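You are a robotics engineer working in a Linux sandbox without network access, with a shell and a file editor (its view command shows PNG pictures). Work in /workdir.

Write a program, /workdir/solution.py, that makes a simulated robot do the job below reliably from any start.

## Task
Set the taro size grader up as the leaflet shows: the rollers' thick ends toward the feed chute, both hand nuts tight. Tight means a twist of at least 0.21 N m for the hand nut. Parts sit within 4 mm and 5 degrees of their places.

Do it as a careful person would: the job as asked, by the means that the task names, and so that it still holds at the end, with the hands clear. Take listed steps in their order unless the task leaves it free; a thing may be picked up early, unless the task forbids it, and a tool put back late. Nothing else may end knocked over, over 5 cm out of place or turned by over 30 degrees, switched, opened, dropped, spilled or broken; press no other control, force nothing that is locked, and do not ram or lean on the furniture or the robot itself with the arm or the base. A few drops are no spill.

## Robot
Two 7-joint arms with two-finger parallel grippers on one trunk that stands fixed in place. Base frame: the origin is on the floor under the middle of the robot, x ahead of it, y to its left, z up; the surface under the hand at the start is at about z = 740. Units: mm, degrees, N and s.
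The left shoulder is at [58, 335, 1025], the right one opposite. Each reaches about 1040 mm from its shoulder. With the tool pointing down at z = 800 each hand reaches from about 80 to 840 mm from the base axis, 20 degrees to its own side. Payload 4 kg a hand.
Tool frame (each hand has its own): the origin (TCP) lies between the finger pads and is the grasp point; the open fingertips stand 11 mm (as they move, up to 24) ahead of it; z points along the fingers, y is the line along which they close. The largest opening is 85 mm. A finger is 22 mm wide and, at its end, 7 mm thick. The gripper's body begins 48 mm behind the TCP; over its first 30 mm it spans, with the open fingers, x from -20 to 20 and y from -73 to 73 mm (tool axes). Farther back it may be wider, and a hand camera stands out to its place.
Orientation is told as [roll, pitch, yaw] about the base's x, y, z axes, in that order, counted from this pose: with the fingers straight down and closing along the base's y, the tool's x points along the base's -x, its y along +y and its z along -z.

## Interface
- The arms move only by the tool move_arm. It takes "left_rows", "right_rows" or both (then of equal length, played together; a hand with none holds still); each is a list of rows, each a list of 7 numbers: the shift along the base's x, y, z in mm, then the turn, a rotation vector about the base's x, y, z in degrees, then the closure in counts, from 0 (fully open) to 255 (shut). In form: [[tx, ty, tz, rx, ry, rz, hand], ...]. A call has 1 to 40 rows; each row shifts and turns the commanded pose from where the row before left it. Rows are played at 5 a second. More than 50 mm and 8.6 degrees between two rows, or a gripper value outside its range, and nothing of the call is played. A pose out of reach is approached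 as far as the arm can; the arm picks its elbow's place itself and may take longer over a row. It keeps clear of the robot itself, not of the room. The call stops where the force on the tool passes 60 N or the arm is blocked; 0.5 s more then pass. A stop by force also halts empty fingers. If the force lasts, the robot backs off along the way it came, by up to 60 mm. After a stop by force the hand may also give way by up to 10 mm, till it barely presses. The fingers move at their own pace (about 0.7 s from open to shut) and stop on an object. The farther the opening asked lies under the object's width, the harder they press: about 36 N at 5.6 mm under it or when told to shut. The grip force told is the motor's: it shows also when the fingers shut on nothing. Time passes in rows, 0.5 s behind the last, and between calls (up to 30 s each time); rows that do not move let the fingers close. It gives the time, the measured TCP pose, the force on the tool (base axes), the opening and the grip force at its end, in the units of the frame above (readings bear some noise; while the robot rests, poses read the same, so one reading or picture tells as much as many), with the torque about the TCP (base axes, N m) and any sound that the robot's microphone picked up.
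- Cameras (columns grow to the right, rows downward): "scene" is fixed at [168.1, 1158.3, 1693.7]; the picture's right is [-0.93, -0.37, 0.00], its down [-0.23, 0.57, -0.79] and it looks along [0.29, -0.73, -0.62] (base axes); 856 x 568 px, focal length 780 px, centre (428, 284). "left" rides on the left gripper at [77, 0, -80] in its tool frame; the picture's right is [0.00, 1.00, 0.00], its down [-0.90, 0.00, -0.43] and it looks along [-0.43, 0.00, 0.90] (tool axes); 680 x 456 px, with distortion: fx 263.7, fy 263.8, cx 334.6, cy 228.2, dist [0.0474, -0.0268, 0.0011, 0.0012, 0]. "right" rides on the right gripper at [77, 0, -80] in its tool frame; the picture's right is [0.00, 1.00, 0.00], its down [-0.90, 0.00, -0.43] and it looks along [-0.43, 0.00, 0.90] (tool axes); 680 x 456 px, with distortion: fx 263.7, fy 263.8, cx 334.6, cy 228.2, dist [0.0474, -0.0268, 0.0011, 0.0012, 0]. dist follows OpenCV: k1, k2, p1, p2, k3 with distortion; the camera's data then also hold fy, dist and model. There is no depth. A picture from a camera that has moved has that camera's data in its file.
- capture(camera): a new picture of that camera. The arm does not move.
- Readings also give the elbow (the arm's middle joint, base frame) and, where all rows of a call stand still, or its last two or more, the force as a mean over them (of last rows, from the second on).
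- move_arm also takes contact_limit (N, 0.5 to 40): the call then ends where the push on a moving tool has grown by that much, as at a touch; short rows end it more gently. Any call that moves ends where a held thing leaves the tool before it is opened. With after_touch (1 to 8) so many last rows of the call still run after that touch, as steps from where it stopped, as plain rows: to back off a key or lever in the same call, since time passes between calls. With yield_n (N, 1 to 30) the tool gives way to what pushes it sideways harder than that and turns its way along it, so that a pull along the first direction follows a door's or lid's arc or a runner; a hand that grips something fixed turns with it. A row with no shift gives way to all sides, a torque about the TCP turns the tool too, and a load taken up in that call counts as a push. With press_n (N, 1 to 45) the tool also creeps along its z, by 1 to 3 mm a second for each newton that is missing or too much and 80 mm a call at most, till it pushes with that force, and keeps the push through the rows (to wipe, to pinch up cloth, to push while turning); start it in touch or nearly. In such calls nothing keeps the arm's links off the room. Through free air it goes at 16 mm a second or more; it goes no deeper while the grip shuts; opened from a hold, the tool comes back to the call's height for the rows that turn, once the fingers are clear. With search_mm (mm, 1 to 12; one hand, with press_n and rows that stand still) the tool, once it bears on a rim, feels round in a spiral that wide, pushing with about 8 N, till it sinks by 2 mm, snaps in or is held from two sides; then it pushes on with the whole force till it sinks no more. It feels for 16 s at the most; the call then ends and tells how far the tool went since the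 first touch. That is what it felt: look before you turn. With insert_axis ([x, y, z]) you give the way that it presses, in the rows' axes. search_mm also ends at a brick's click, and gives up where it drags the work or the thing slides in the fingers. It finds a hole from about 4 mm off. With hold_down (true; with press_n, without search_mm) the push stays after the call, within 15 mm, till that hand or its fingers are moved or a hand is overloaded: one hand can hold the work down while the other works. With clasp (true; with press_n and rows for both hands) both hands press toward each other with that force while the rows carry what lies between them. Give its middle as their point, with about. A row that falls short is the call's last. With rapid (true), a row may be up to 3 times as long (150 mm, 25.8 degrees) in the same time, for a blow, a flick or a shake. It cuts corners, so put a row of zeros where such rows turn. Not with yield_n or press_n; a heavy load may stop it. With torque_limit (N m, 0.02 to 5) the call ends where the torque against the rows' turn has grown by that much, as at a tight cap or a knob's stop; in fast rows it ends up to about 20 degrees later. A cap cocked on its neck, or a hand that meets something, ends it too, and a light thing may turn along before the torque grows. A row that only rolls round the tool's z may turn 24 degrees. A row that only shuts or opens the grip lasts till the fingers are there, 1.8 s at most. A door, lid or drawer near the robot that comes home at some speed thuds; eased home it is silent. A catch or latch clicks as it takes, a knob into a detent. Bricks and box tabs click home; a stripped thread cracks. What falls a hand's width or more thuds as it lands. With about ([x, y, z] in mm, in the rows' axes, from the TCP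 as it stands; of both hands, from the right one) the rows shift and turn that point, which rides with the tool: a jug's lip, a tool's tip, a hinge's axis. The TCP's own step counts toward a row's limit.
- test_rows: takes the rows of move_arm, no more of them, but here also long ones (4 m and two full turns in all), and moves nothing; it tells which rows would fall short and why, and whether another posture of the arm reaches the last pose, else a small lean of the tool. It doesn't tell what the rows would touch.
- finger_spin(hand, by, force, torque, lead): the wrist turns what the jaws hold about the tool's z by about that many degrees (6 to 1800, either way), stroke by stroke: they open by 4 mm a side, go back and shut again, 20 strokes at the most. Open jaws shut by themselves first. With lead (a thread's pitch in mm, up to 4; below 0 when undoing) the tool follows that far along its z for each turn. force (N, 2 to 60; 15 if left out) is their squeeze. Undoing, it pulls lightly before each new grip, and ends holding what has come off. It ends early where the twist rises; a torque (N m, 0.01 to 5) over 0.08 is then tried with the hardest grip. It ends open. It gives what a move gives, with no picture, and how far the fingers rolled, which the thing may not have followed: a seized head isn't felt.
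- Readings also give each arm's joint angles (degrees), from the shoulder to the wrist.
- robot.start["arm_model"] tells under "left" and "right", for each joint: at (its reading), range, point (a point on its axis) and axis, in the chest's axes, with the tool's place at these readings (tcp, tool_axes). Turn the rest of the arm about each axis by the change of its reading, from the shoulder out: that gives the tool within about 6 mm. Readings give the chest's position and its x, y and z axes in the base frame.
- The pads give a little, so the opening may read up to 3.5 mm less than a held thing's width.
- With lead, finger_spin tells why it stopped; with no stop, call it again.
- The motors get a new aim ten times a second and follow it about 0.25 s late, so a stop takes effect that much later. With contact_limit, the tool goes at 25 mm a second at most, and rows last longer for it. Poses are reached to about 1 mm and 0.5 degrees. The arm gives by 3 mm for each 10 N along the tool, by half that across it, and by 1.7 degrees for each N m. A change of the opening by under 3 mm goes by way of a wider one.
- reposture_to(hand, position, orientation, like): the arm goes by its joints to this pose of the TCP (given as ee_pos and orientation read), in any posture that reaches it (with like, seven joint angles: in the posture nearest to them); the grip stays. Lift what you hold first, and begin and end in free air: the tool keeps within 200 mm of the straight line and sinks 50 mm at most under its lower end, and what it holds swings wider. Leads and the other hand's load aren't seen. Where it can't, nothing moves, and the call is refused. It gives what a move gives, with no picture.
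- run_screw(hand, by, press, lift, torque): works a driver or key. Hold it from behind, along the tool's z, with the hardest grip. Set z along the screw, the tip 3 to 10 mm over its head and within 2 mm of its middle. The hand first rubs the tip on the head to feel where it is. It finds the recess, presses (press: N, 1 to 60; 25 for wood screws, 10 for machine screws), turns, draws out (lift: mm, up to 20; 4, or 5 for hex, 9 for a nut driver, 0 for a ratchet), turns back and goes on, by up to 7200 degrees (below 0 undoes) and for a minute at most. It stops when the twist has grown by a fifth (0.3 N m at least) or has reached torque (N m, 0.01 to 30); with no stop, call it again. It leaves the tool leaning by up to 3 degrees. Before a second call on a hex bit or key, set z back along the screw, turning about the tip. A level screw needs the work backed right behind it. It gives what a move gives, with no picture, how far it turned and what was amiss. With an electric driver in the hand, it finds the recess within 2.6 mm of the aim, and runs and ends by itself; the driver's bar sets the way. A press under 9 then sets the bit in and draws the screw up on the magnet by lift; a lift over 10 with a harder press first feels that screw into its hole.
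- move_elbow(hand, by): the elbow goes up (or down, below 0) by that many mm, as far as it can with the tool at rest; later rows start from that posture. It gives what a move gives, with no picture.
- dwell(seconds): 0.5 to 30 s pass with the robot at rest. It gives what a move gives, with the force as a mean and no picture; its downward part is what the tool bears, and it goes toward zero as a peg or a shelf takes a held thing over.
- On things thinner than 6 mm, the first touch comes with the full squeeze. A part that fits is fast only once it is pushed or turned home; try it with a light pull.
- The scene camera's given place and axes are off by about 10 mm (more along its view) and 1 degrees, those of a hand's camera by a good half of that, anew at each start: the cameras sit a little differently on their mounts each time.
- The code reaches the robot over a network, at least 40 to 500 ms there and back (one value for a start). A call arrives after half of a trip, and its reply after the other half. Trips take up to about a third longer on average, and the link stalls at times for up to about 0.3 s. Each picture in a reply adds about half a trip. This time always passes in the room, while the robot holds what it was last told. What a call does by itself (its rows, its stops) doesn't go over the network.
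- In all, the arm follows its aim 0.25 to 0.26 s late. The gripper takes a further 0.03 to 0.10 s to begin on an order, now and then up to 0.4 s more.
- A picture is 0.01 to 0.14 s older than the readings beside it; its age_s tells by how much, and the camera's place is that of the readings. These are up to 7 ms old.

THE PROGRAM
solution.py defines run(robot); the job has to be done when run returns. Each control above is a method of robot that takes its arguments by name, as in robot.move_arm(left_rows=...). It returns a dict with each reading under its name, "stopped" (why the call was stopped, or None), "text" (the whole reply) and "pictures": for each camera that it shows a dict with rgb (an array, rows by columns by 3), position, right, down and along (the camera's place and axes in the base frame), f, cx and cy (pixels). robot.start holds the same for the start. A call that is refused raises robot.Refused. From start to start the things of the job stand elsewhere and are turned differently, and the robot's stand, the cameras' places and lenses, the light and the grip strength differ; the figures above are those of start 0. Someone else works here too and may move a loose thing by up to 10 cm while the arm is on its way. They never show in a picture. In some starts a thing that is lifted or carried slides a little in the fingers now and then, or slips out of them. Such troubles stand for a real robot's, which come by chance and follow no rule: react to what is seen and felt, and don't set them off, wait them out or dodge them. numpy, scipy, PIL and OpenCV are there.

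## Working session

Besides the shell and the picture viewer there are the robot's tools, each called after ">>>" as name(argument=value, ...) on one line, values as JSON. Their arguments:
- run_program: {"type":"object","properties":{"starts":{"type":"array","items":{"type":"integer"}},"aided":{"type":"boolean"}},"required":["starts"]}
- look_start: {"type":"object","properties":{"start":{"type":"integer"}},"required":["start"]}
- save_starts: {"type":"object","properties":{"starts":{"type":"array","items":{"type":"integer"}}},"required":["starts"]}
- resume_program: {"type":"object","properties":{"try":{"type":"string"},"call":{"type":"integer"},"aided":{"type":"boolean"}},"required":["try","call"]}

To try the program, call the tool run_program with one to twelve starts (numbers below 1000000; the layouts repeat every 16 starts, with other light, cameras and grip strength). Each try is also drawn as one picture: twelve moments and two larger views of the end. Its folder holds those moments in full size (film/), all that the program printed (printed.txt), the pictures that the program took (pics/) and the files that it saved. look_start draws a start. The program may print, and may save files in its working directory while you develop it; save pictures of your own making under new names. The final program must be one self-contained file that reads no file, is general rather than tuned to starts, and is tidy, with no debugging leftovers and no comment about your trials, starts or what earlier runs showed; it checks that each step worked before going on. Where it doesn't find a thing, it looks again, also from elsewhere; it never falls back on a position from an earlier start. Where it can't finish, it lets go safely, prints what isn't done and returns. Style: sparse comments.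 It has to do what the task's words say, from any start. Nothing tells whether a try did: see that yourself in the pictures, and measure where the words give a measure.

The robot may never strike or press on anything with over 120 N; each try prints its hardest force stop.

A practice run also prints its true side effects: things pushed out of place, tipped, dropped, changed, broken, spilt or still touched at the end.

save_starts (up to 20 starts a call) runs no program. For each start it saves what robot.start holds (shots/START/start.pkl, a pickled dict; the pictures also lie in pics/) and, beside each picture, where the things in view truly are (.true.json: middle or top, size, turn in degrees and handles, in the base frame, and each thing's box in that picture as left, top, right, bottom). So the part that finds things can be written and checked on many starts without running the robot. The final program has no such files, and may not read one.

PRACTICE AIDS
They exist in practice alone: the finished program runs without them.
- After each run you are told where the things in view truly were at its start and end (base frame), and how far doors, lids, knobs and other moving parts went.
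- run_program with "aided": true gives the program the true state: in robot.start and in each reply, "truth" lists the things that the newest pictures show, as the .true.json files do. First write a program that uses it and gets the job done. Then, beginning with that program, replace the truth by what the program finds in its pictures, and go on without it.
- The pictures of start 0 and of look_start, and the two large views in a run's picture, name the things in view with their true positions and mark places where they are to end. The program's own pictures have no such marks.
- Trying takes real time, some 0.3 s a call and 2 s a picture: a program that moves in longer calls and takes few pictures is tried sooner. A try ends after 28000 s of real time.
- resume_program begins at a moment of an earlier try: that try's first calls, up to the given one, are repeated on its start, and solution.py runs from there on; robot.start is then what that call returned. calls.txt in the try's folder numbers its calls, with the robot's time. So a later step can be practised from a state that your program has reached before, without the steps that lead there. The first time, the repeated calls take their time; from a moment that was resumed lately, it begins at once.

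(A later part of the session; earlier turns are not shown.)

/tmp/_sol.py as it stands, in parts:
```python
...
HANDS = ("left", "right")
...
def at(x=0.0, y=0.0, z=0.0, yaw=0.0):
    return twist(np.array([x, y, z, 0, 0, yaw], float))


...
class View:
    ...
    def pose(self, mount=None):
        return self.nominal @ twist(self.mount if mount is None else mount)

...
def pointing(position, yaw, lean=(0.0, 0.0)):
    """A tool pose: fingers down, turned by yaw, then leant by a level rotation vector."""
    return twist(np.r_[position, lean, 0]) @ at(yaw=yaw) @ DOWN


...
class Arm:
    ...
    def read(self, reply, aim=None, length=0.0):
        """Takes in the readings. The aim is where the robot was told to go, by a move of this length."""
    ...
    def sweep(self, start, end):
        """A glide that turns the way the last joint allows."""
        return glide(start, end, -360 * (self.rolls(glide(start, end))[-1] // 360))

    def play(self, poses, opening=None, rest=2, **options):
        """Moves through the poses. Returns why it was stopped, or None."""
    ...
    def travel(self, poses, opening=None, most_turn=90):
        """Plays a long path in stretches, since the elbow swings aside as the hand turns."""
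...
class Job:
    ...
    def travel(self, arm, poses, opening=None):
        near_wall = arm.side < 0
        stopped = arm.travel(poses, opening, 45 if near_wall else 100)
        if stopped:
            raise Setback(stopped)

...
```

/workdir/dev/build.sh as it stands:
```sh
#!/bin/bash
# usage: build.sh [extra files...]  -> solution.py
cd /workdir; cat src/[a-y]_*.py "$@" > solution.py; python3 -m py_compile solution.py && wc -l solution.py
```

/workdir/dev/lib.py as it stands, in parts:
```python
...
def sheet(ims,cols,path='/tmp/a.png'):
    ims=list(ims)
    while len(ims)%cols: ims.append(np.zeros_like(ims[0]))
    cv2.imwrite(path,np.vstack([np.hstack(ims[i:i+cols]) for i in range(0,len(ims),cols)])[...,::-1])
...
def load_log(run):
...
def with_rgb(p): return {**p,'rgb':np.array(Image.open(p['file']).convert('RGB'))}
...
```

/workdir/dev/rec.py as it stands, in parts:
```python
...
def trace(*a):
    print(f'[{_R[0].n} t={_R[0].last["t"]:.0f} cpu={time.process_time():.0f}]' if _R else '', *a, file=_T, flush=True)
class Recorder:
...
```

```bash
cd /workdir; grep -v '^  File\|^    \|^Trace' runs/008_start3/trace.txt | cut -c1-260 | tail -n +16
```

```text
[46 t=82 cpu=38] PLAN red cup right seat 0.87 pick [ 381.87 -202.24  795.77] (np.float64(-99.40557102713997), array([ 7.4 , -1.23])) put [692.08 -65.15 800.77] (np.float64(-179.91755038077284), array([ 0.01, -7.5 ])) 22
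[50 t=120 cpu=38] measure red cup [ 419.04 -206.66  740.      0.     -0.    -99.37] match 0.93 fill 1.00 n 195 delta [-0.16  0.09  0.    0.    0.    0.04]
[52 t=125 cpu=38] at grasp [-0.34  0.52  0.55 -0.1  -0.    0.03]
[53 t=127 cpu=38] closed 2.7 [ 0.3  0.  -0.4]
[54 t=127 cpu=38] measure red cup [ 421.43 -207.12  739.09    1.36   -1.78  -99.56] match 0.79 fill 1.00 n 127 delta [ 0.06  2.44 -0.91  1.97 -0.1  -0.2 ]
[55 t=130 cpu=38] lifted 2.7 [0.3 0.5 0.5] [0.03, 0.04, 0.01]
[59 t=137 cpu=39] measure red cup [ 693.98 -100.16  777.61    1.19   -0.37  179.42] match 0.70 fill 0.99 n 127 delta [ 0.5   0.23  0.57 -0.18 -0.61 -0.59]
[60 t=140 cpu=39] over [ 0.41 -0.57 -0.43  0.1   0.    0.11] [ 0.6 -0.1 -1.3]
[61 t=143 cpu=39]    * move_arm {'contact_limit': 4} stopped= stopped in row 11 (right hand): the force on the tool changed by as much as was asked; the commanded pose now lies on the row's line, as far along as the tool got ["stopped in row 11 (right hand): t
[61 t=143 cpu=39] down stopped in row 11 (right hand): the force on the tool changed by as much as was asked; the commanded pose now lies on the row's line, as far along as the tool got [ 0.69 -0.57 -2.41  0.1  -0.4   0.11] height 2.5 [-0.6 -1.4  1.1] [-0.01, 
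[62 t=144 cpu=39] opened 9.8 [-0.2 -0.2 -0.3]
[64 t=146 cpu=40] measure red cup [ 694.06 -103.41  746.76    1.51   -2.32 -178.87] match 0.81 fill 0.99 n 240 delta [-0.38  0.97  1.76  1.49  0.96  1.02]
[64 t=146 cpu=40] PLAN orange cup right seat 0.38 pick [ 723.48 -391.63  795.88] (np.float64(-130.5058995053531), array([-0., -0.])) put [636.26 -17.53 800.88] (np.float64(-89.91755038760179), array([-0., -0.])) 22
[67 t=153 cpu=41] measure orange cup [ 767.39 -428.81  740.     -0.      0.    139.72] match 0.90 fill 0.98 n 288 delta [-0.24 -0.25 -0.   -0.   -0.    0.22]
[69 t=158 cpu=41] at grasp [ 0.81  0.59 -0.18  0.2   0.4  -0.29]
[70 t=160 cpu=41] closed 2.8 [0.2 0.2 0.2]
[71 t=160 cpu=41] measure orange cup [ 767.41 -429.01  740.23    0.42   -0.3   140.25] match 0.72 fill 0.98 n 224 delta [-0.15  0.14  0.23 -0.11 -0.38  0.54]
[72 t=162 cpu=41] lifted 2.8 [ 0.4  0.1 -1.1] [-0.02, 0.05, 0.01]
[74 t=168 cpu=42] measure orange cup [ 694.8   -19.22  775.88   -0.47   -0.01 -179.82] match 0.88 fill 0.99 n 224 delta [-0.13  0.34  0.17  0.23 -0.41  0.44]
[75 t=171 cpu=42] over [-0.57 -0.77 -0.6  -0.05  0.2  -0.16] [-0.3 -0.2  0. ]
[76 t=174 cpu=42]    * move_arm {'contact_limit': 4} stopped= stopped in row 11 (right hand): the force on the tool changed by as much as was asked; the commanded pose now lies on the row's line, as far along as the tool got ["stopped in row 11 (right hand): t
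[76 t=174 cpu=42] down stopped in row 11 (right hand): the force on the tool changed by as much as was asked; the commanded pose now lies on the row's line, as far along as the tool got [ 0.25 -0.27 -1.68  0.05  0.2  -0.16] height 1.7 [ 0.3 -1.5  0.5] [-0.08, 
[77 t=175 cpu=42] opened 9.7 [ 0.5  1.4 -0.6]
[79 t=177 cpu=43] measure orange cup [693.3  -15.38 746.57   0.64  -1.87 179.69] match 0.83 fill 0.98 n 290 delta [ 0.25 -2.06  1.57 -1.19 -0.41 -0.38]
[79 t=177 cpu=44] PLAN yellow cup right seat 0.69 pick [ 408.69 -364.31  795.77] (np.float64(-118.91268791294245), array([ 6.57, -3.63])) put [636.14  65.92 800.77] (np.float64(-89.91755037918495), array([7.5 , 0.01])) 22
[81 t=184 cpu=44] measure yellow cup [ 459.93 -390.83  740.     -0.     -0.    -28.81] match 0.95 fill 1.00 n 278 delta [ 0.38  0.   -0.    0.    0.    0.1 ]
[83 t=189 cpu=44] at grasp [ 0.39 -0.27  0.24 -0.02  0.    0.18]
[84 t=191 cpu=44] closed 2.9 [-0.1  0.4 -0.7]
[85 t=191 cpu=44] measure yellow cup [ 459.61 -390.95  740.06    0.07    0.28  -28.74] match 0.92 fill 0.99 n 225 delta [-0.22 -0.26  0.06 -0.    0.28  0.07]
[86 t=194 cpu=44] lifted 2.9 [0.1 0.3 0.2] [0.02, 0.02, 0.01]
[88 t=200 cpu=45] measure yellow cup [693.71  70.64 776.46   0.09   0.19  -0.2 ] match 0.95 fill 1.00 n 225 delta [-0.05 -0.29 -0.2   0.    0.14  0.01]
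[89 t=202 cpu=45] over [1.86 0.25 1.1  0.19 0.07 0.24] [-0.3 -1.  -0.9]
[90 t=204 cpu=45]    * move_arm {'contact_limit': 4} stopped= stopped in row 6 (right hand): the force on the tool changed by as much as was asked; the commanded pose now lies on the row's line, as far along as the tool got ["stopped in row 6 (right hand): the
[90 t=204 cpu=45] down stopped in row 6 (right hand): the force on the tool changed by as much as was asked; the commanded pose now lies on the row's line, as far along as the tool got [ 1.57  0.17 -7.51 -0.1   0.37  0.14] height 7.7 [ 0.  -1.   0.1] [0.02, 0.
[91 t=206 cpu=45] opened 9.8 [ 0.6  1.7 -0.2]
[93 t=208 cpu=46] measure yellow cup [692.62  70.6  749.8    4.83   0.26  -0.95] match 0.93 fill 0.99 n 281 delta [-0.82  3.05  4.8   4.83  0.25 -1.03]
[93 t=208 cpu=47] PLAN green cup right seat 2.26 pick [ 571.37 -249.61  794.97] (np.float64(-115.03946557263487), array([20.39, -9.52])) put [636.02 147.93 799.97] (np.float64(-89.91755036205831), array([22.5 ,  0.03])) 22
[96 t=215 cpu=47] measure green cup [ 625.18 -270.15  740.     -0.     -0.    -25.35] match 0.97 fill 0.97 n 191 delta [ 0.14 -0.38  0.   -0.   -0.   -0.31]
[98 t=220 cpu=47] at grasp [-0.96 -0.59 -0.29 -0.04 -0.3  -0.14]
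[99 t=222 cpu=47] closed 2.6 [-0.2  0.8  0.8]
[100 t=222 cpu=48] measure green cup [ 624.48 -269.89  739.9     0.01    0.04  -25.27] match 0.91 fill 0.98 n 155 delta [-0.75 -0.06 -0.1   0.    0.04  0.08]
[101 t=224 cpu=48] lifted 2.6 [-0.2  0.5 -0.7] [0.02, 0.04, 0.05]
[103 t=230 cpu=49] measure green cup [696.86 152.98 774.19  -0.16  -0.05   0.07] match 0.64 fill 0.93 n 156 delta [-0.54 -0.1  -0.4  -0.02 -0.06  0.1 ]
[104 t=233 cpu=49] over [-0.57  1.39 -0.5  -0.03 -0.2  -0.06] [-1.1 -0.6 -0.8]
[105 t=236 cpu=49]    * move_arm {'contact_limit': 4} stopped= stopped in row 13 (right hand): the force on the tool changed by as much as was asked; the commanded pose now lies on the row's line, as far along as the tool got ["stopped in row 13 (right hand): 
[105 t=236 cpu=49] down stopped in row 13 (right hand): the force on the tool changed by as much as was asked; the commanded pose now lies on the row's line, as far along as the tool got [ 0.05  0.49 -0.14 -0.13 -0.1  -0.06] height 0.1 [-0.6 -0.6  0.3] [0.06, 
[106 t=237 cpu=49] opened 10.1 [-0.3  0.   0.1]
[108 t=239 cpu=49] measure green cup [694.25 152.43 745.63   0.01  -0.57   0.13] match 0.81 fill 0.86 n 194 delta [ 0.94 -0.13  0.63  0.01 -0.57  0.04]
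[108 t=239 cpu=50] PLAN roller left seat 0.84 pick [548.59 114.25 781.43] (np.float64(89.20110083186245), array([-0., -0.])) put [725.6   73.1  868.86] (np.float64(90.08244962611502), array([  0.02, -15.  ])) 52
[112 t=256 cpu=50] measure roller [548.03  66.1  770.5   -0.    -0.    -0.69] match 0.84 fill 0.95 n 252 delta [ 0.11 -0.15 -0.   -0.    0.    0.11]
[114 t=261 cpu=50] at grasp [ 1.38 -2.44  1.14 -0.   -0.2  -0.09]
[115 t=263 cpu=50] closed 31.7 [-1.1 -0.3  0.3]
[116 t=263 cpu=51] measure roller [549.51  67.4  770.25  -0.04   2.66  -0.73] match 0.88 fill 0.97 n 150 delta [ 1.46  1.31 -0.25 -0.05  2.66 -0.04]
[117 t=266 cpu=51] lifted 31.7 [ 0.  -1.4 -3.8] [0.0, 0.01, -0.02]
[119 t=270 cpu=51] measure roller [730.79  26.45 889.54   1.9  -14.71   0.53] match 0.57 fill 0.96 n 131 delta [0.96 0.77 1.41 1.95 0.11 0.46]
[120 t=272 cpu=51] over [-0.52 -1.39  0.87  0.19 -0.52  0.15] [ 0.9  0.  -1.2]
[121 t=274 cpu=51]    * move_arm {'contact_limit': 4} stopped= stopped in row 6 (left hand): the force on the tool changed by as much as was asked; the commanded pose now lies on the row's line, as far along as the tool got ["stopped in row 6 (left hand): the 
[121 t=274 cpu=51] down stopped in row 6 (left hand): the force on the tool changed by as much as was asked; the commanded pose now lies on the row's line, as far along as the tool got [  1.04  -3.7  -11.93   0.1   -0.42  -0.61] height 12.5 [-2.  -0.7 -2.6] [0
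[122 t=275 cpu=51] opened 39.4 [-3.2  0.2 -0.5]
[124 t=277 cpu=52] measure roller [729.21  24.88 856.36   0.27 -14.98   0.  ] match 0.91 fill 0.97 n 204 delta [ 0.19 -0.23 -2.06  0.24  0.02 -0.11]
[124 t=277 cpu=52] PLAN roller left seat 0.48 pick [476.88 115.27 781.43] (np.float64(89.15322450472281), array([-0., -0.])) put [658.43  73.   869.23] (np.float64(90.08244961239824), array([-0., -0.])) 52
[126 t=283 cpu=53] measure roller [476.62  66.1  770.5   -0.    -0.    -0.74] match 0.79 fill 0.94 n 251 delta [ 0.47 -1.17 -0.   -0.    0.    0.11]
[128 t=288 cpu=53] at grasp [-0.36 -0.1   0.74 -0.    0.4   0.46]
[129 t=290 cpu=53] closed 31.6 [-0.9  0.2  0.5]
[130 t=290 cpu=53] measure roller [477.01  67.47 769.7   -0.03   0.66  -0.84] match 0.81 fill 0.96 n 146 delta [ 0.36  1.38 -0.8  -0.03  0.66 -0.1 ]
[131 t=292 cpu=53] lifted 31.6 [ 0.1 -0.2 -3.8] [0.02, 0.0, 0.01]
[133 t=296 cpu=54] measure roller [659.96  26.55 886.93  -0.01   0.26  -0.47] match 0.86 fill 0.96 n 140 delta [ 0.17  1.83  0.06 -0.15  0.12 -0.17]
[134 t=299 cpu=54] over [ 0.35 -0.66  0.78 -0.24  0.09 -0.04] [ 0.7  0.6 -3.6]
[135 t=302 cpu=54]    * move_arm {'contact_limit': 4} stopped= stopped in row 14 (left hand): the force on the tool changed by as much as was asked; the commanded pose now lies on the row's line, as far along as the tool got ["stopped in row 14 (left hand): th
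[135 t=302 cpu=54] down stopped in row 14 (left hand): the force on the tool changed by as much as was asked; the commanded pose now lies on the row's line, as far along as the tool got [-0.03 -0.66 -3.62 -0.34  0.09 -0.04] height 3.6 [-2.7 -0.1 -4.4] [0.01, -
[136 t=304 cpu=54] opened 38.7 [0.5 0.1 0.4]
[138 t=306 cpu=54] measure roller [658.71  23.69 859.44  -0.6    0.06   0.02] match 0.90 fill 0.92 n 252 delta [ 0.2  -1.31  1.14 -0.6   0.06 -0.06]
[138 t=306 cpu=55] PLAN keeper bar left seat 4.73 pick [564.13 454.2  765.86] (np.float64(-137.8881398806841), array([-0., -0.])) put [693.24 204.05 891.16] (np.float64(-179.91755038760178), array([-0., -0.])) 34
[141 t=315 cpu=55] measure keeper bar [ 564.37  453.68  740.      0.     -0.   -137.88] match 0.91 fill 0.97 n 220 delta [ 0.17  0.54  0.   -0.   -0.    0.01]
[143 t=321 cpu=55] at grasp [ 0.75  0.18 -1.19  0.4  -0.1   0.22]
[144 t=323 cpu=55] closed 17.9 [ 0.1 -0.2  0.1]
[145 t=323 cpu=55] measure keeper bar [ 564.71  453.55  744.45    2.93    3.34 -138.27] match 0.74 fill 0.79 n 183 delta [-0.17  0.33  4.45 -1.6   3.05 -0.44]
[146 t=326 cpu=55] lifted 17.9 [-1.   0.9  0.1] [0.02, 0.03, 0.04]
[148 t=330 cpu=56] measure keeper bar [694.92 202.23 893.07   0.55  -0.09 179.93] match 0.88 fill 0.50 n 170 delta [-0.01 -0.01 -0.24 -0.07 -0.34 -0.08]
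[148 t=330 cpu=56] SETBACK keeper bar it is not in the fingers as it was
[149 t=330 cpu=56] Traceback (most recent call last):
<run_path>.Setback: it is not in the fingers as it was
```

View /workdir/runs/008_start3/film.png

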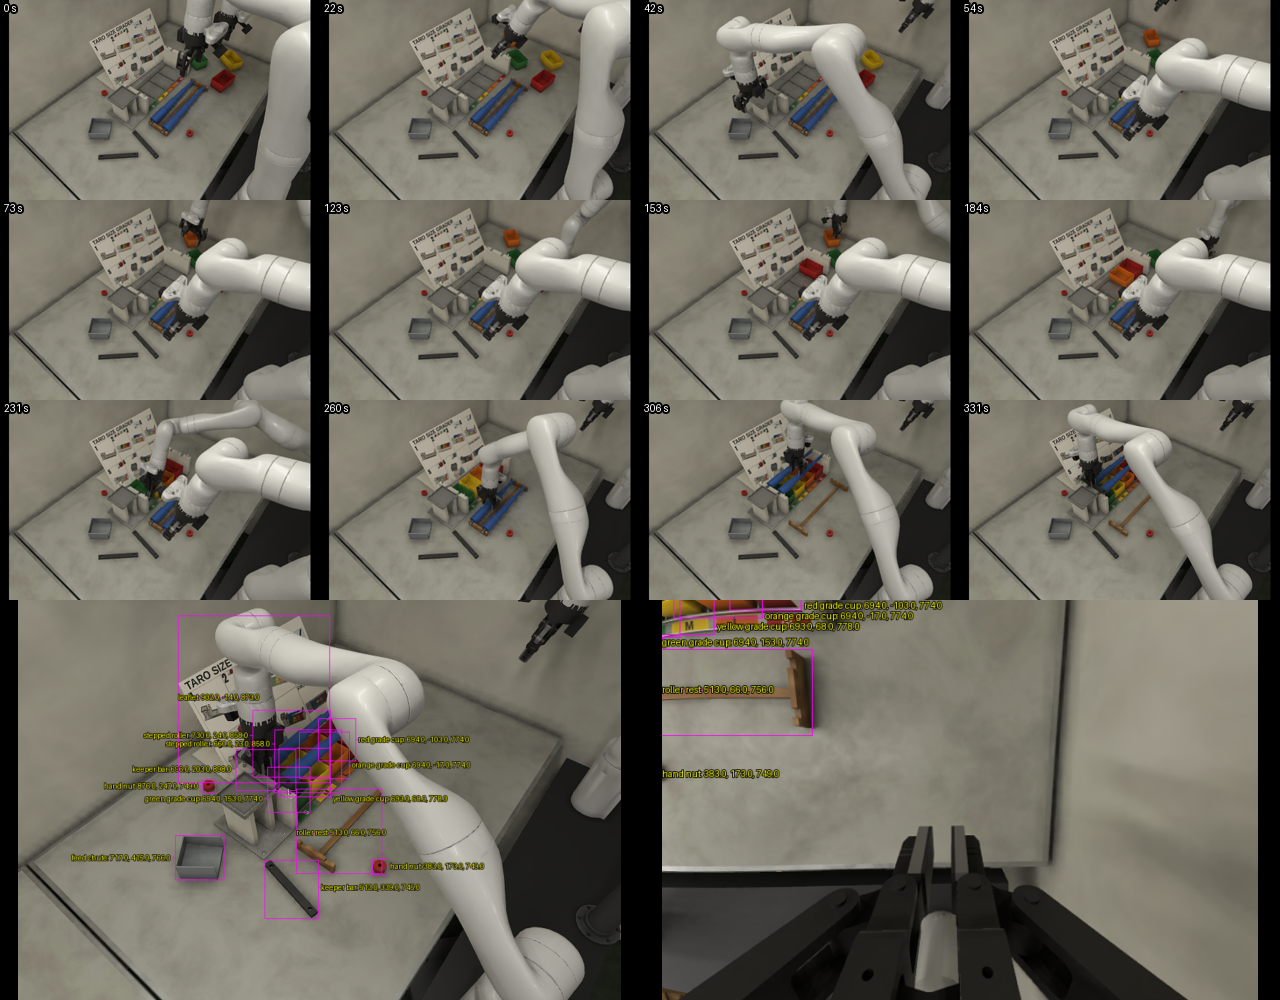

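```bash
cd /workdir && cat > /tmp/e1.py <<'EOF'
exec(open('dev/lib.py').read())
rows=[]
for run in sorted(glob.glob('runs/008_*')):
    L=load_log(run)
    for h in HANDS:
        last=L[0][2]; e=np.zeros(6)
        def P(r):
            T=at(*r[h+'_ee_pos']); T[:3,:3]=Rotation.from_euler('xyz',r[h+'_orientation'],degrees=True).as_matrix(); return T
        C=P(last); valid=True
        for n,(name,kw,r) in enumerate(L):
            if name in('start','capture'): continue
            if name=='move_arm' and h+'_rows' in kw:
                R=np.array(kw[h+'_rows']); ln=norm(R[:,:3],axis=1).sum(); an=norm(R[:,3:6],axis=1).sum()
                a=P(last); b=P(r); c=a.copy()
                for q in R:
                    c[:3,:3]=Rotation.from_rotvec(q[3:6],degrees=True).as_matrix()@c[:3,:3]; c[:3,3]+=q[:3]
                d=np.r_[b[:3,3]-c[:3,3],Rotation.from_matrix(b[:3,:3]@c[:3,:3].T).as_rotvec(degrees=True)]
                if run.endswith('t3') and h=='right' and n>45: print(n,'len %.0f ang %.0f'%(ln,an),'net',R[:,:3].sum(0),'d',d,'STOP' if r['stopped'] else '',kw.get('contact_limit',''),R[-1,6].round())
            elif run.endswith('t3') and h=='right' and n>45: print(n,name,kw.get('hand','left'),P(r)[:3,3]-P(last)[:3,3])
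            last=r
EOF
python3 /tmp/e1.py
```

```text
47 len 52 ang 29 net [  0.64 -51.64   0.  ] d [-2.04  0.64  1.7   0.19  0.05  0.15]   190.0
48 len 64 ang 37 net [  0.98 -64.41  -0.12] d [ 0.32  0.31 -0.58 -0.12 -0.04 -0.16]   190.0
49 len 215 ang 15 net [   0.32  -25.82 -189.29] d [ 0.58 -0.68  3.89 -0.02 -0.    0.05]   190.0
51 len 39 ang 0 net [  0.29   0.12 -39.1 ] d [ 0.11  1.18 -2.3   0.02  0.1  -0.02]  8 190.0
52 len 6 ang 0 net [-0.05 -0.05 -6.3 ] d [ 0.25 -0.55 -1.8  -0.02 -0.1  -0.02]  8 190.0
53 len 0 ang 0 net [0. 0. 0.] d [ 0.1 -0.1  0.1  0.   0.   0. ]   255.0
55 len 46 ang 0 net [-0.15  0.01 45.61] d [-1.15  0.79 -1.31  0.01  0.06 -0.  ]   255.0
56 len 243 ang 29 net [112.74  49.56 120.  ] d [ 4.06  0.74  0.8  -0.28  0.22 -0.17]   255.0
57 len 185 ang 44 net [169.11  74.35   0.  ] d [-3.01 -5.05  3.1   0.26 -0.18  0.19]   255.0
58 len 161 ang 7 net [  28.18   12.39 -130.59] d [ 0.12  6.11 -1.11 -0.21 -0.06  0.01]   255.0
60 len 21 ang 1 net [ -0.89   0.11 -21.28] d [-0.21 -1.61 -1.02  0.09 -0.09 -0.1 ]   255.0
61 len 13 ang 0 net [ -0.07  -0.12 -13.1 ] d [ 0.07  0.12  5.1   0.02  0.4  -0.02] STOP 4 255.0
62 len 0 ang 0 net [0. 0. 0.] d [0. 0. 0. 0. 0. 0.]   224.0
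63 len 45 ang 0 net [ 0.  0. 45.] d [-0.2  0.7  0.3  0.   0.   0. ]   224.0
65 len 224 ang 25 net [  16.  -163.3   60. ] d [-1.    1.1  -3.    0.04 -0.45  0.25]   190.0
66 len 229 ang 25 net [  16.  -163.3  -65.4] d [ 0.9  -0.3   1.7   0.2   0.28 -0.34]   190.0
68 len 40 ang 0 net [  0.56  -0.07 -39.34] d [ 1.04 -1.93  0.24 -0.    0.    0.38]  8 190.0
69 len 6 ang 0 net [-0.16  0.11 -5.83] d [ 0.36  0.69  0.84  0.09 -0.02  0.06]  8 190.0
70 len 0 ang 0 net [0. 0. 0.] d [-0.5   0.4   0.2  -0.19 -0.23 -0.1 ]   255.0
72 len 45 ang 0 net [-0.44 -0.11 45.25] d [-0.76 -0.59 -0.65 -0.19  0.17 -0.42]   255.0
73 len 635 ang 41 net [-87.18 375.13  -9.9 ] d [ 1.78 -1.43  0.9   0.23 -0.09 -0.02]   255.0
75 len 21 ang 1 net [ -0.16   0.35 -20.58] d [-2.14  0.95 -0.02 -0.03  0.11  0.43]   255.0
76 len 13 ang 0 net [  0.15   0.11 -13.11] d [0.35 0.69 4.21 0.04 0.09 0.03] STOP 4 255.0
77 len 0 ang 0 net [0. 0. 0.] d [-0.7 -0.5  0.1  0.   0.   0. ]   224.0
78 len 45 ang 0 net [ 0.  0. 45.] d [ 0.2 -2.4 -0.4  0.   0.   0. ]   224.0
80 len 442 ang 30 net [-226.48 -348.17   -6.12] d [ 0.28  2.57  1.12 -0.    0.   -0.09]   190.0
82 len 39 ang 0 net [ -0.27   0.03 -39.15] d [-0.33 -0.23 -0.45 -0.    0.   -0.1 ]  8 190.0
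83 len 6 ang 0 net [ 0.07 -0.02 -6.08] d [ 0.23  0.42 -0.52  0.   -0.   -0.04]  8 190.0
84 len 0 ang 0 net [0. 0. 0.] d [ 0.1 -0.1  0.1  0.   0.   0. ]   255.0
86 len 45 ang 0 net [ 0.08 -0.24 45.11] d [-0.58  0.04  0.99 -0.    0.   -0.07]   255.0
87 len 675 ang 29 net [227.01 430.85 -10.34] d [ 0.79  3.75  0.94  0.07 -0.03 -0.09]   255.0
89 len 20 ang 0 net [ -0.09   0.69 -19.95] d [-0.11 -1.99 -2.55  0.    0.24  0.03]   255.0
90 len 13 ang 0 net [ -0.05  -0.4  -12.83] d [-0.04 -1.   11.33  0.31 -0.26  0.02] STOP 4 255.0
91 len 0 ang 0 net [0. 0. 0.] d [ 0.    0.2   0.1  -0.4  -0.3  -0.04]   224.0
92 len 45 ang 0 net [ 0.  0. 45.] d [-0.3 -0.3  0.1  0.   0.   0. ]   224.0
94 len 370 ang 29 net [ -64.37 -316.99  -13.54] d [-3.63  2.59  0.33 -0.    0.1   0.37]   190.0
95 move_elbow right [0.1 0.1 0.2]
97 len 39 ang 0 net [ -0.01   0.22 -39.33] d [ 4.11 -3.22 -1.07  0.    0.   -0.29]  8 190.0
98 len 6 ang 0 net [-0.07  0.13 -5.92] d [-1.23 -0.13  0.22 -0.06  0.01  0.02]  8 190.0
99 len 0 ang 0 net [0. 0. 0.] d [0.1 0.  0.1 0.  0.  0. ]   255.0
101 len 45 ang 0 net [ 0.41 -0.45 45.1 ] d [-0.81  0.65 -0.2  -0.07  0.1   0.08]   255.0
102 len 652 ang 26 net [ 63.97 397.24 -10.05] d [ 4.73  0.76  0.35  0.06  0.01 -0.18]   255.0
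104 len 19 ang 0 net [  0.16   0.36 -18.95] d [-2.26 -1.66  0.05 -0.02 -0.06  0.1 ]   255.0
105 len 13 ang 0 net [ -0.27   0.14 -13.05] d [-0.63  0.56  2.95  0.06 -0.1  -0.03] STOP 4 255.0
106 len 0 ang 0 net [0. 0. 0.] d [ 0.1  0.  -0.1  0.   0.   0. ]   224.0
107 len 45 ang 0 net [ 0.  0. 45.] d [ 0.6 -1.2 -0.6  0.   0.   0. ]   224.0
109 len 523 ang 57 net [-154.08 -267.76  214.54] d [-0.22 -0.84 -1.24  0.16 -0.01 -0.03]   224.0
110 len 265 ang 42 net [-132.07 -229.51    0.  ] d [ 0.07  1.31  4.1  -0.01  0.02  0.05]   224.0
111 move_arm left [0.  0.2 0.1]
113 move_arm left [0.1 0.  0. ]
114 move_arm left [-0.1  0.   0. ]
115 move_arm left [0. 0. 0.]
117 move_arm left [0.1 0.  0. ]
118 move_arm left [ 0.   0.  -0.1]
120 move_arm left [0.  0.  0.1]
121 move_arm left [-0.1  0.   0. ]
122 move_arm left [0. 0. 0.]
123 move_arm left [0. 0. 0.]
125 move_arm left [0. 0. 0.]
127 move_arm left [0.1 0.  0. ]
128 move_arm left [-0.1  0.   0. ]
129 move_arm left [0. 0. 0.]
131 move_arm left [0.1 0.  0. ]
132 move_arm left [ 0.   0.  -0.1]
134 move_arm left [0.  0.  0.1]
135 move_arm left [0. 0. 0.]
136 move_arm left [-0.1  0.   0. ]
137 move_arm left [0. 0. 0.]
139 move_arm left [0. 0. 0.]
140 move_elbow left [0. 0. 0.]
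142 move_arm left [0. 0. 0.]
143 move_arm left [0. 0. 0.]
144 move_arm left [0. 0. 0.]
146 move_arm left [0. 0. 0.]
147 move_arm left [0.1 0.1 0. ]
```

```bash
cd /workdir && python3 - <<'EOF'
exec(open('dev/lib.py').read())
L=load_log('runs/008_start3')
for n in (60,61,62,64):
    name,kw,r=L[n]; print(n,name,list(r['pictures']),[k for k in r if not k.startswith(('left','right'))])
print(L[61][2]['text'][:1800])
print(L[64][2]['truth'][:2])
EOF
ls runs/008_start3/pics | wc -l; head -16 runs/008_start3/trace.txt | cut -c1-250; for s in 0 7 15; do grep grader runs/008_start$s/trace.txt | head -1| cut -c1-250; done
```

```text
60 move_arm [] ['stopped', 'text', 't', 'chest position', 'chest axes', 'truth', 'pictures']
61 move_arm [] ['stopped', 'text', 't', 'chest position', 'chest axes', 'stopped in row 11 (right hand)', 'truth', 'pictures']
62 move_arm [] ['stopped', 'text', 't', 'chest position', 'chest axes', 'truth', 'pictures']
64 capture ['right'] ['stopped', 'text', 'taken', 'truth', 'pictures']
t: 142.7
left_ee_pos: [353.8, 348.2, 1058.5]
left_orientation: [0.0, 14.9, -179.9]
left_ft_force: [-0.1, 0.0, 0.0]
left_torque: [0.01, 0.02, 0.05]
left_grip_width: 85.2
left_grip_force: 0.0
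left_joint angles: [29.4, -14.9, 25.7, 117.4, 8.3, 61.4, -6.8]
left_elbow: [-31.9, 385.4, 1434.4]
right_ee_pos: [691.5, -65.2, 802.4]
right_orientation: [0.1, 7.7, -179.5]
right_ft_force: [-0.6, -1.4, 1.1]
right_torque: [-0.01, 0.07, 0.01]
right_grip_width: 2.7
right_grip_force: 37.1
right_joint angles: [32.0, 59.8, 19.9, 56.2, -16.4, 59.3, -14.6]
right_elbow: [371.5, -139.1, 1235.6]
right joints allow a turn about the tool's z of: [180.0, -220.0]
chest position: [-0.1, -0.0, 1024.8]
chest axes: [[1.0, 0.0, 0.0], [0.0, 1.0, 0.0], [0.0, 0.0, 1.0]]
stopped in row 11 (right hand): the force on the tool changed by as much as was asked; the commanded pose now lies on the row's line, as far along as the tool got
[{'name': 'green grade cup', 'centre': [625.0, -270.0, 768.0], 'size': [78.0, 118.0, 56.0], 'yaw': -115.0, 'tilt': 0, 'foot_top_z': [740.0, 796.0]}, {'name': 'yellow grade cup', 'centre': [460.0, -391.0, 768.0], 'size': [78.0, 118.0, 56.0], 'yaw': -119.0, 'tilt': 0, 'foot_top_z': [740.0, 796.0]}]
94
[46 t=82 cpu=10] grader [693.5   25.05 740.    -0.    -0.     0.08] 0.8139690319705916 [array([ 1.8 , -8.81,  3.69, -0.06,  0.4 , -0.57,  0.  ]), array([ 6.28,  5.23, -0.2 ,  0.65,  0.63,  0.57, -0.  ])]
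[46 t=82 cpu=15] measure red cup [ 418.92 -206.81  740.      0.     -0.    -99.41] match 0.79 fill 0.98 n 978 delta [-2.7   0.58 -0.    0.   -0.    1.68]
[46 t=82 cpu=17] measure orange cup [ 767.05 -428.85  740.     -0.      0.    139.49] match 0.79 fill 0.98 n 1015 delta [ 0.73 -2.06  0.   -0.   -0.    3.18]
[46 t=82 cpu=19] measure yellow cup [ 459.6  -390.65  740.     -0.     -0.    -28.91] match 0.77 fill 0.99 n 904 delta [-1.31  1.09 -0.   -0.   -0.    4.06]
[46 t=82 cpu=21] measure green cup [ 625.21 -269.75  740.     -0.     -0.    -25.04] match 0.74 fill 0.86 n 988 delta [-0.76  2.19 -0.    0.   -0.    1.12]
[46 t=82 cpu=25] measure roller [547.93  66.26 770.5   -0.    -0.    -0.8 ] match 0.91 fill 0.94 n 1107 delta [ 1.5  -0.56 -0.   -0.    0.    0.41]
[46 t=82 cpu=26] measure roller [476.17  67.28 770.5   -0.    -0.    -0.85] match 0.88 fill 0.93 n 1043 delta [ 1.72  0.57 -0.   -0.   -0.    0.36]
[46 t=82 cpu=29] measure feed chute [717.26 413.74 740.    -0.    -0.    38.66] match 0.50 fill 0.95 n 992 delta [-0.58 -1.26 -0.    0.    0.    0.59]
[46 t=82 cpu=29] measure feed chute [717.16 414.93 740.    -0.     0.   126.83] match 0.67 fill 0.94 n 914 delta [-0.26 -0.07 -0.    0.   -0.   -1.24]
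[46 t=82 cpu=30] measure feed chute [ 714.74  417.57  740.      0.     -0.   -145.04] match 0.42 fill 0.95 n 889 delta [ 0.2  -3.31 -0.   -0.   -0.   -3.1 ]
[46 t=82 cpu=31] measure feed chute [716.84 414.54 740.    -0.    -0.   -53.24] match 0.78 fill 0.93 n 969 delta [ 0.37 -0.42  0.    0.    0.   -1.31]
[46 t=82 cpu=33] measure keeper bar [ 564.13  454.2   740.      0.     -0.   -137.89] match 0.99 fill 0.94 n 960 delta [-0.41 -0.08  0.    0.    0.    0.12]
[46 t=82 cpu=34] measure keeper bar [511.62 338.31 740.    -0.     0.   168.75] match 0.91 fill 0.93 n 987 delta [-1.26 -1.78 -0.    0.    0.   -0.69]
[46 t=82 cpu=35] measure hand nut [ 382.61  172.89  740.      0.     -0.   -142.06] match 0.90 fill 0.92 n 298 delta [-1.84 -0.06  0.    0.   -0.   -4.39]
[46 t=82 cpu=36] measure hand nut [875.02 246.56 740.    -0.    -0.    31.67] match 0.96 fill 0.91 n 306 delta [ 2.68  1.13  0.    0.   -0.    3.81]
[46 t=82 cpu=38] PLAN red cup right seat 0.87 pick [ 381.87 -202.24  795.77] (np.float64(-99.40557102713997), array([ 7.4 , -1.23])) put [692.08 -65.15 800.77] (np.float64(-179.91755038077284), array([ 0.01, -7.5 ])) 22
[50 t=80 cpu=9] grader [693.38  25.25 740.    -0.    -0.     0.05] 0.8380190311418685 [array([ 4.45, -4.22,  2.65, -0.31,  0.1 ,  0.19,  0.  ]), array([ 1.23, -2.4 ,  0.27, -0.08, -0.43, -0.41, -0.  ])]
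[46 t=78 cpu=10] grader [693.64 -75.14 740.    -0.    -0.     0.03] 0.7948661933369743 [array([ 4.61,  5.  , -0.11,  0.3 ,  0.15, -0.65, -0.  ]), array([-1.67,  2.94,  0.03, -0.25,  0.51, -0.74,  0.  ])]
[52 t=96 cpu=10] grader [693.95 -74.89 740.    -0.    -0.    -0.05] 0.8061948806194881 [array([ 6.77, -5.56, -8.14,  0.15, -0.2 , -0.27, -0.  ]), array([-1.33, -1.08,  2.2 ,  0.07,  0.47,  0.68, -0.  ])]
```

```bash
cd /workdir && for s in 0 7 15; do echo == $s; grep -v '^  File\|^    \|^Trace\|   \* move_arm' runs/008_start$s/trace.txt | sed 's/stopped in row \([0-9]*\).*tool got/row \1/' | cut -c1-200 | tail -n 9; done; grep -h 'down stopped\|down None' runs/008_start{0,7,15}/trace.txt | sed 's/stopped in row \([0-9]*\).*tool got/row \1/' | cut -c1-200
```

```text
== 0
[80 t=174 cpu=45] at grasp [-0.24 -0.09  0.34  0.2  -0.   -0.14]
[81 t=175 cpu=45] closed 0.0 [ 0.5 -0.6  0.2]
[82 t=175 cpu=46] measure orange cup [ 696.1  -414.39  736.22   -0.22   -0.02  164.04] match 0.58 fill 0.88 n 205 delta [-5.42  2.57 -3.78 -0.03  0.15 -0.02]
[83 t=178 cpu=46] lifted 0.0 [ 0.9 -0.2  0.6] [-0.02, -0.02, 0.0]
[85 t=183 cpu=46] measure orange cup [ 692.77  -15.2   775.5    -0.38    1.77 -179.52] match 0.09 fill 0.00 n 198 delta [ 0.36 -2.06  1.65 -1.29 -0.23  0.29]
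[85 t=183 cpu=46] SETBACK orange cup it is not in the fingers as it was
[86 t=183 cpu=46] Traceback (most recent call last):
<run_path>.Setback: it is not in the fingers as it was

== 7
[90 t=194 cpu=46] PLAN green cup right seat 1.16 pick [ 668.01 -370.96  795.47] (np.float64(70.2710242214386), array([14.12, -5.06])) put [636.27  49.25 800.47] (np.float64(90.03211613072234), array([
[96 t=208 cpu=47] measure green cup [ 722.98 -386.82  740.     -0.     -0.    -20.45] match 0.60 fill 0.90 n 309 delta [-0.2   0.55  0.   -0.   -0.   -0.72]
[98 t=212 cpu=47] at grasp [-0.84  0.27 -0.82 -0.06 -0.1   0.15]
[99 t=215 cpu=47] closed 2.9 [-0.4 -0.9  1.7]
[100 t=215 cpu=48] measure green cup [ 720.79 -388.13  741.05   -0.87    1.05  -20.63] match 0.43 fill 0.92 n 198 delta [-1.6  -1.99  1.05 -1.04  0.88 -0.18]
[101 t=217 cpu=48] SETBACK green cup the fingers did not close on it
[102 t=217 cpu=48] Traceback (most recent call last):
<run_path>.Setback: the fingers did not close on it

== 15
[146 t=336 cpu=55] PLAN keeper bar left seat 4.93 pick [467.53 396.77 766.96] (np.float64(159.05539386808823), array([-2.68, -7.  ])) put [690.98 104.11 892.26] (np.float64(179.9516689514109), array([
[151 t=351 cpu=56] measure keeper bar [470.55 395.65 740.    -0.    -0.   -20.97] match 0.85 fill 0.92 n 220 delta [ 0.1   0.04  0.    0.    0.   -0.03]
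[153 t=357 cpu=56] at grasp [ 0.76  0.96 -2.08  0.14 -0.1  -0.27]
[154 t=359 cpu=56] closed 17.7 [ 0.7 -0.9 -0.5]
[155 t=359 cpu=56] measure keeper bar [469.94 394.8  741.5   -1.01  -0.38 -21.09] match 0.90 fill 0.55 n 138 delta [-0.26 -1.01  1.5  -0.92 -0.55 -0.12]
[156 t=362 cpu=56] SETBACK keeper bar the fingers did not close on it
[157 t=362 cpu=56] Traceback (most recent call last):
<run_path>.Setback: the fingers did not close on it

[66 t=145 cpu=40] down row 11 [ 0.04  0.84 -1.8  -0.14  0.03  0.15] height 1.7 [-0.8  0.   0.2] [0.04, 0.01, -0.02]
[58 t=132 cpu=39] down row 11 [ 1.54  0.59 -1.11 -0.11  0.45  0.25] height 1.1 [0.6 0.2 1.1] [-0.05, -0.02, -0.02]
[73 t=162 cpu=42] down row 11 [ 0.02 -0.55 -1.7   0.05 -0.05 -0.18] height 1.7 [-0.2 -0.6  1.2] [0.01, -0.03, 0.02]
[87 t=192 cpu=45] down row 11 [ 0.24  0.9  -1.38 -0.18 -0.07 -0.09] height 1.4 [ 0.4 -0.1 -0.2] [0.03, 0.04, 0.0]
[63 t=153 cpu=39] down row 11 [ 0.01  0.21 -3.29 -0.12  0.22  0.07] height 3.3 [-1.2 -0.6  1.2] [0.02, -0.06, -0.03]
[78 t=188 cpu=42] down row 10 [ 1.34  0.51 -2.27  0.16  0.31  0.16] height 2.4 [0.3 0.3 1.3] [0.0, -0.08, -0.01]
[93 t=223 cpu=46] down row 10 [-0.84 -0.14 -2.43 -0.11 -0.   -0.07] height 2.4 [-0.7  0.3  0.2] [-0.03, 0.07, 0.01]
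[110 t=261 cpu=49] down row 8 [-1.25 -1.34 -6.3   0.43  0.03  0.02] height 6.4 [0.2 0.5 0.9] [-0.11, -0.25, -0.02]
[128 t=300 cpu=52] down row 18 [-0.66 -0.74  0.34  0.02  0.27  0.08] height -0.5 [-0.4  0.  -1. ] [0.07, -0.01, -0.04]
[143 t=333 cpu=54] down row 17 [ 1.1   0.53 -0.07  0.29  0.15  0.01] height 0.1 [-0.2  0.4 -2.2] [0.02, 0.01, -0.24]
```

```bash
cd /workdir && grep -v '^  File\|^    \|^Trace\|   \* move_arm' runs/008_start0/trace.txt | sed 's/stopped in row \([0-9]*\).*tool got/row \1/' | cut -c1-200 | tail -n 19 | head -12; cat > /tmp/v.py <<'EOF'
import sys
exec(open('dev/lib.py').read())
ims=[]
for a in sys.argv[2:]:
    run,n=a.split(':'); run=glob.glob(f'runs/{run}')[0]; L=load_log(run)
    p=list(L[int(n)][2]['pictures'].values())[0]; im=cv2.resize(with_rgb(p)['rgb'],(680,456)); cv2.putText(im,a,(4,16),0,.5,(255,255,0),1); ims.append(im)
sheet(ims,int(sys.argv[1]))
EOF
cp /tmp/v.py dev/v.py; python3 dev/v.py 2 008_start0:77 008_start0:82 008_start7:96 008_start7:100 008_start15:155 008_start3:148
```

```text
[65 t=142 cpu=40] over [ 1.22 -0.06 -0.88 -0.04 -0.07  0.15] [ 1.1 -0.1 -1.1]
[66 t=145 cpu=40] down row 11 [ 0.04  0.84 -1.8  -0.14  0.03  0.15] height 1.7 [-0.8  0.   0.2] [0.04, 0.01, -0.02]
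[67 t=146 cpu=40] opened 9.9 [-0.3 -0.3  0.4]
[69 t=148 cpu=41] measure red cup [ 694.12 -100.42  746.21    0.36   -0.24   -0.6 ] match 0.79 fill 0.98 n 288 delta [ 0.62  1.84  1.21  0.36 -0.24 -0.66]
[69 t=148 cpu=41] PLAN orange cup right seat 1.2 pick [ 810.16 -383.86  795.47] (np.float64(161.34586999380167), array([ -4.8 , -14.21])) put [636.13 -20.38 800.47] (np.float64(-89.94599537212156), ar
[72 t=156 cpu=42] measure orange cup [ 793.56 -438.93  740.     -0.     -0.   -108.44] match 0.05 fill 0.13 n 277 delta [ 0.19 -1.19  0.    0.    0.    0.21]
[72 t=156 cpu=42] SETBACK orange cup it is not where it was
[74 t=159 cpu=43] measure orange cup [ 690.24 -410.23  740.     -0.      0.    164.57] match 0.49 fill 0.73 n 321 delta [ 7.   -0.55  0.    0.   -0.    1.04]
[74 t=159 cpu=45] PLAN orange cup right seat 0.84 pick [ 638.73 -381.49  795.88] (np.float64(-105.4345676025492), array([-0., -0.])) put [636.11  -3.31 800.88] (np.float64(-89.94599538107006), array([
[78 t=169 cpu=45] measure orange cup [ 691.59 -410.43  740.     -0.      0.    164.06] match 0.47 fill 0.80 n 281 delta [-1.36 -0.17 -0.    0.   -0.   -0.51]
[80 t=174 cpu=45] at grasp [-0.24 -0.09  0.34  0.2  -0.   -0.14]
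[81 t=175 cpu=45] closed 0.0 [ 0.5 -0.6  0.2]Traceback (most recent call last):
  File "/workdir/dev/v.py", line 6, in <module>
    p=list(L[int(n)][2]['pictures'].values())[0]; im=cv2.resize(with_rgb(p)['rgb'],(680,456)); cv2.putText(im,a,(4,16),0,.5,(255,255,0),1); ims.append(im)
      ~~~~~~~~~~~~~~~~~~~~~~~~~~~~~~~~~~~~~~~^^^
IndexError: list index out of range
```

```bash
cd /workdir && python3 dev/v.py 2 008_start0:74 008_start0:78 008_start7:96 008_start7:100 008_start15:155 008_start3:148
```

```text
(no output)
```

View /tmp/a.png

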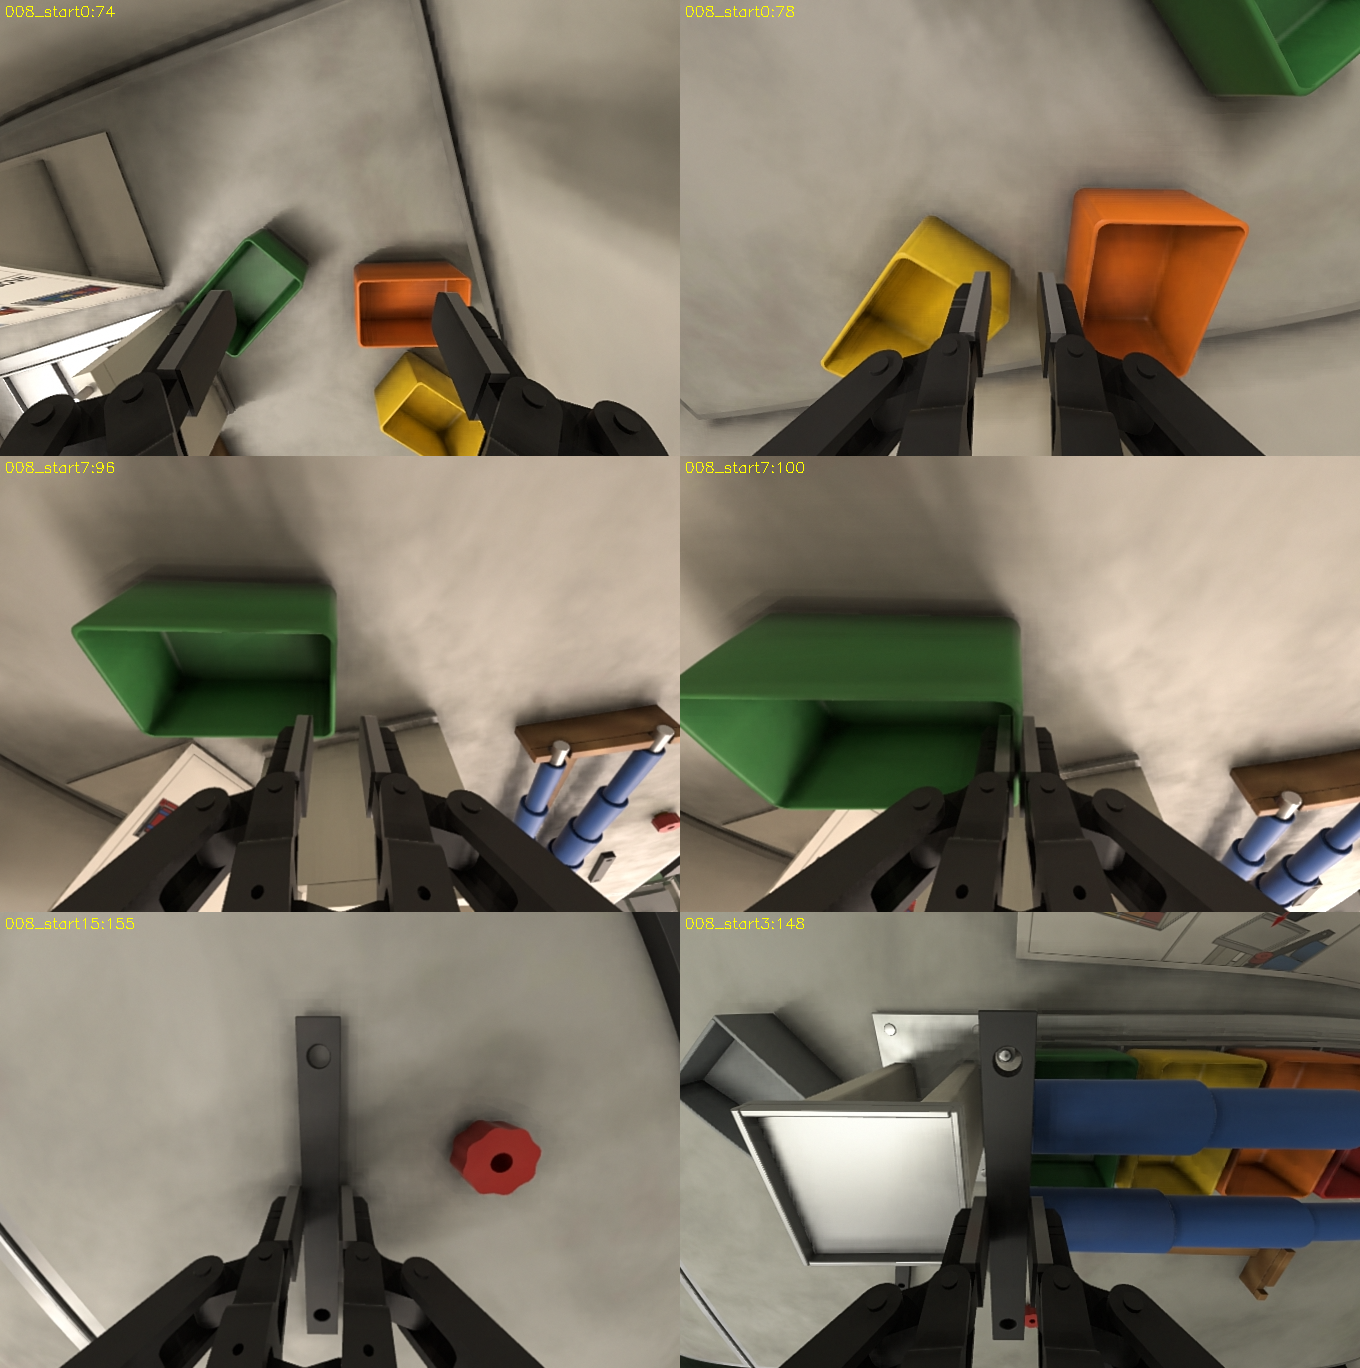

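```bash
cd /workdir && cat > dev/x3.py <<'EOF'
def run(robot):
    robot = Recorder(robot); arm = Arm(robot, 'left'); rng = np.random.default_rng(1)
    def raw(rows, **kw):
        t = robot.last['t']; before = arm.pose
        r = arm.read(robot.move_arm(left_rows=[list(map(float, q)) + [255] for q in rows], **kw))
        return arm.pose[:3, 3] - before[:3, 3] - np.sum(rows, 0)[:3], Rotation.from_matrix(arm.pose[:3, :3] @ before[:3, :3].T).as_rotvec(degrees=True), r['t'] - t
    arm.travel(arm.sweep(arm.aim, pointing((300, 235, 900), 180)), 0)
    arm.travel(arm.sweep(arm.aim, pointing((300, 235, 800), 180)), 0)
    Z6 = np.zeros(6)
    for size in (0.02, 0.1, 0.3, 1, 3, 10):
        for kw in ({}, {'contact_limit': 5}):
            D = [raw([np.r_[0, 0, size * (-1) ** k, 0, 0, 0], Z6, Z6], **kw) for k in range(8)]
            trace('size', size, kw, 'rms d', np.sqrt(np.mean([d[0] ** 2 for d in D], 0)), np.sqrt(np.mean([d[1] ** 2 for d in D], 0)), 'cum', np.sum([d[0] for d in D], 0), D[0][2])
    for kw, n in (({'press_n': 2}, 3), ({'press_n': 2}, 10), ({'press_n': 4}, 10), ({'press_n': 4}, 20), ({'press_n': 4, 'yield_n': 1}, 10), ({'press_n': 4, 'yield_n': 2}, 20), ({'press_n': 8}, 10), ({'press_n': 4, 'insert_axis': [0.3, 0, -1]}, 10), ({'press_n': 8, 'search_mm': 3}, 3)):
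        for rep in range(2):
            arm.play([pointing((300, 235, 780), 180)])
            try: trace(kw, n, *raw([Z6] * n, **kw), arm.force, arm.pose[:3, 3])
            except robot.Refused as e: trace('refused', kw, e)
            trace('   after', *raw([Z6] * 3), arm.force)
    arm.play([pointing((300, 235, 850), 180)])
EOF
dev/build.sh dev/rec.py dev/x3.py
```

```text
1287 solution.py
```

>>> run_program(starts=[0], aided=true)

```text
start 0: the program ran to its end; ended at 252 s after 154 calls; force stops 0; side effects: none; picture: runs/009_start0/film.png
truly, at the start (base frame, mm): green grade cup middle [775.0, -267.0, 768.0], turned -150.0 degrees; yellow grade cup middle [556.0, -425.0, 768.0], turned 127.0 degrees; orange grade cup middle [795.0, -438.0, 768.0], turned -19.0 degrees; red grade cup middle [581.0, -241.0, 768.0], turned 68.0 degrees; stepped roller middle [484.0, 43.0, 770.0], turned -87.0 degrees; keeper bar middle [393.0, 346.0, 745.0], turned 72.0 degrees; stepped roller middle [556.0, 46.0, 770.0], turned -87.0 degrees; keeper bar middle [643.0, 523.0, 745.0], turned 64.0 degrees; feed chute middle [688.0, 382.0, 766.0], turned -159.0 degrees; hand nut middle [355.0, 126.0, 749.0], turned -1.0 degrees; hand nut middle [405.0, 20.0, 749.0], turned 142.0 degrees; roller rest middle [519.0, 44.0, 756.0], turned -87.0 degrees
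truly, at the end (base frame, mm): green grade cup middle [775.0, -267.0, 768.0], turned -150.0 degrees; yellow grade cup middle [556.0, -425.0, 768.0], turned 127.0 degrees; orange grade cup middle [795.0, -438.0, 768.0], turned -19.0 degrees; red grade cup middle [581.0, -241.0, 768.0], turned 68.0 degrees; stepped roller middle [484.0, 43.0, 770.0], turned -87.0 degrees; keeper bar middle [393.0, 346.0, 745.0], turned 72.0 degrees; stepped roller middle [556.0, 46.0, 770.0], turned -87.0 degrees; keeper bar middle [643.0, 523.0, 745.0], turned 64.0 degrees; feed chute middle [688.0, 382.0, 766.0], turned -159.0 degrees; hand nut middle [355.0, 126.0, 749.0], turned -1.0 degrees; hand nut middle [405.0, 20.0, 749.0], turned 142.0 degrees; roller rest middle [519.0, 44.0, 756.0], turned -87.0 degrees
```

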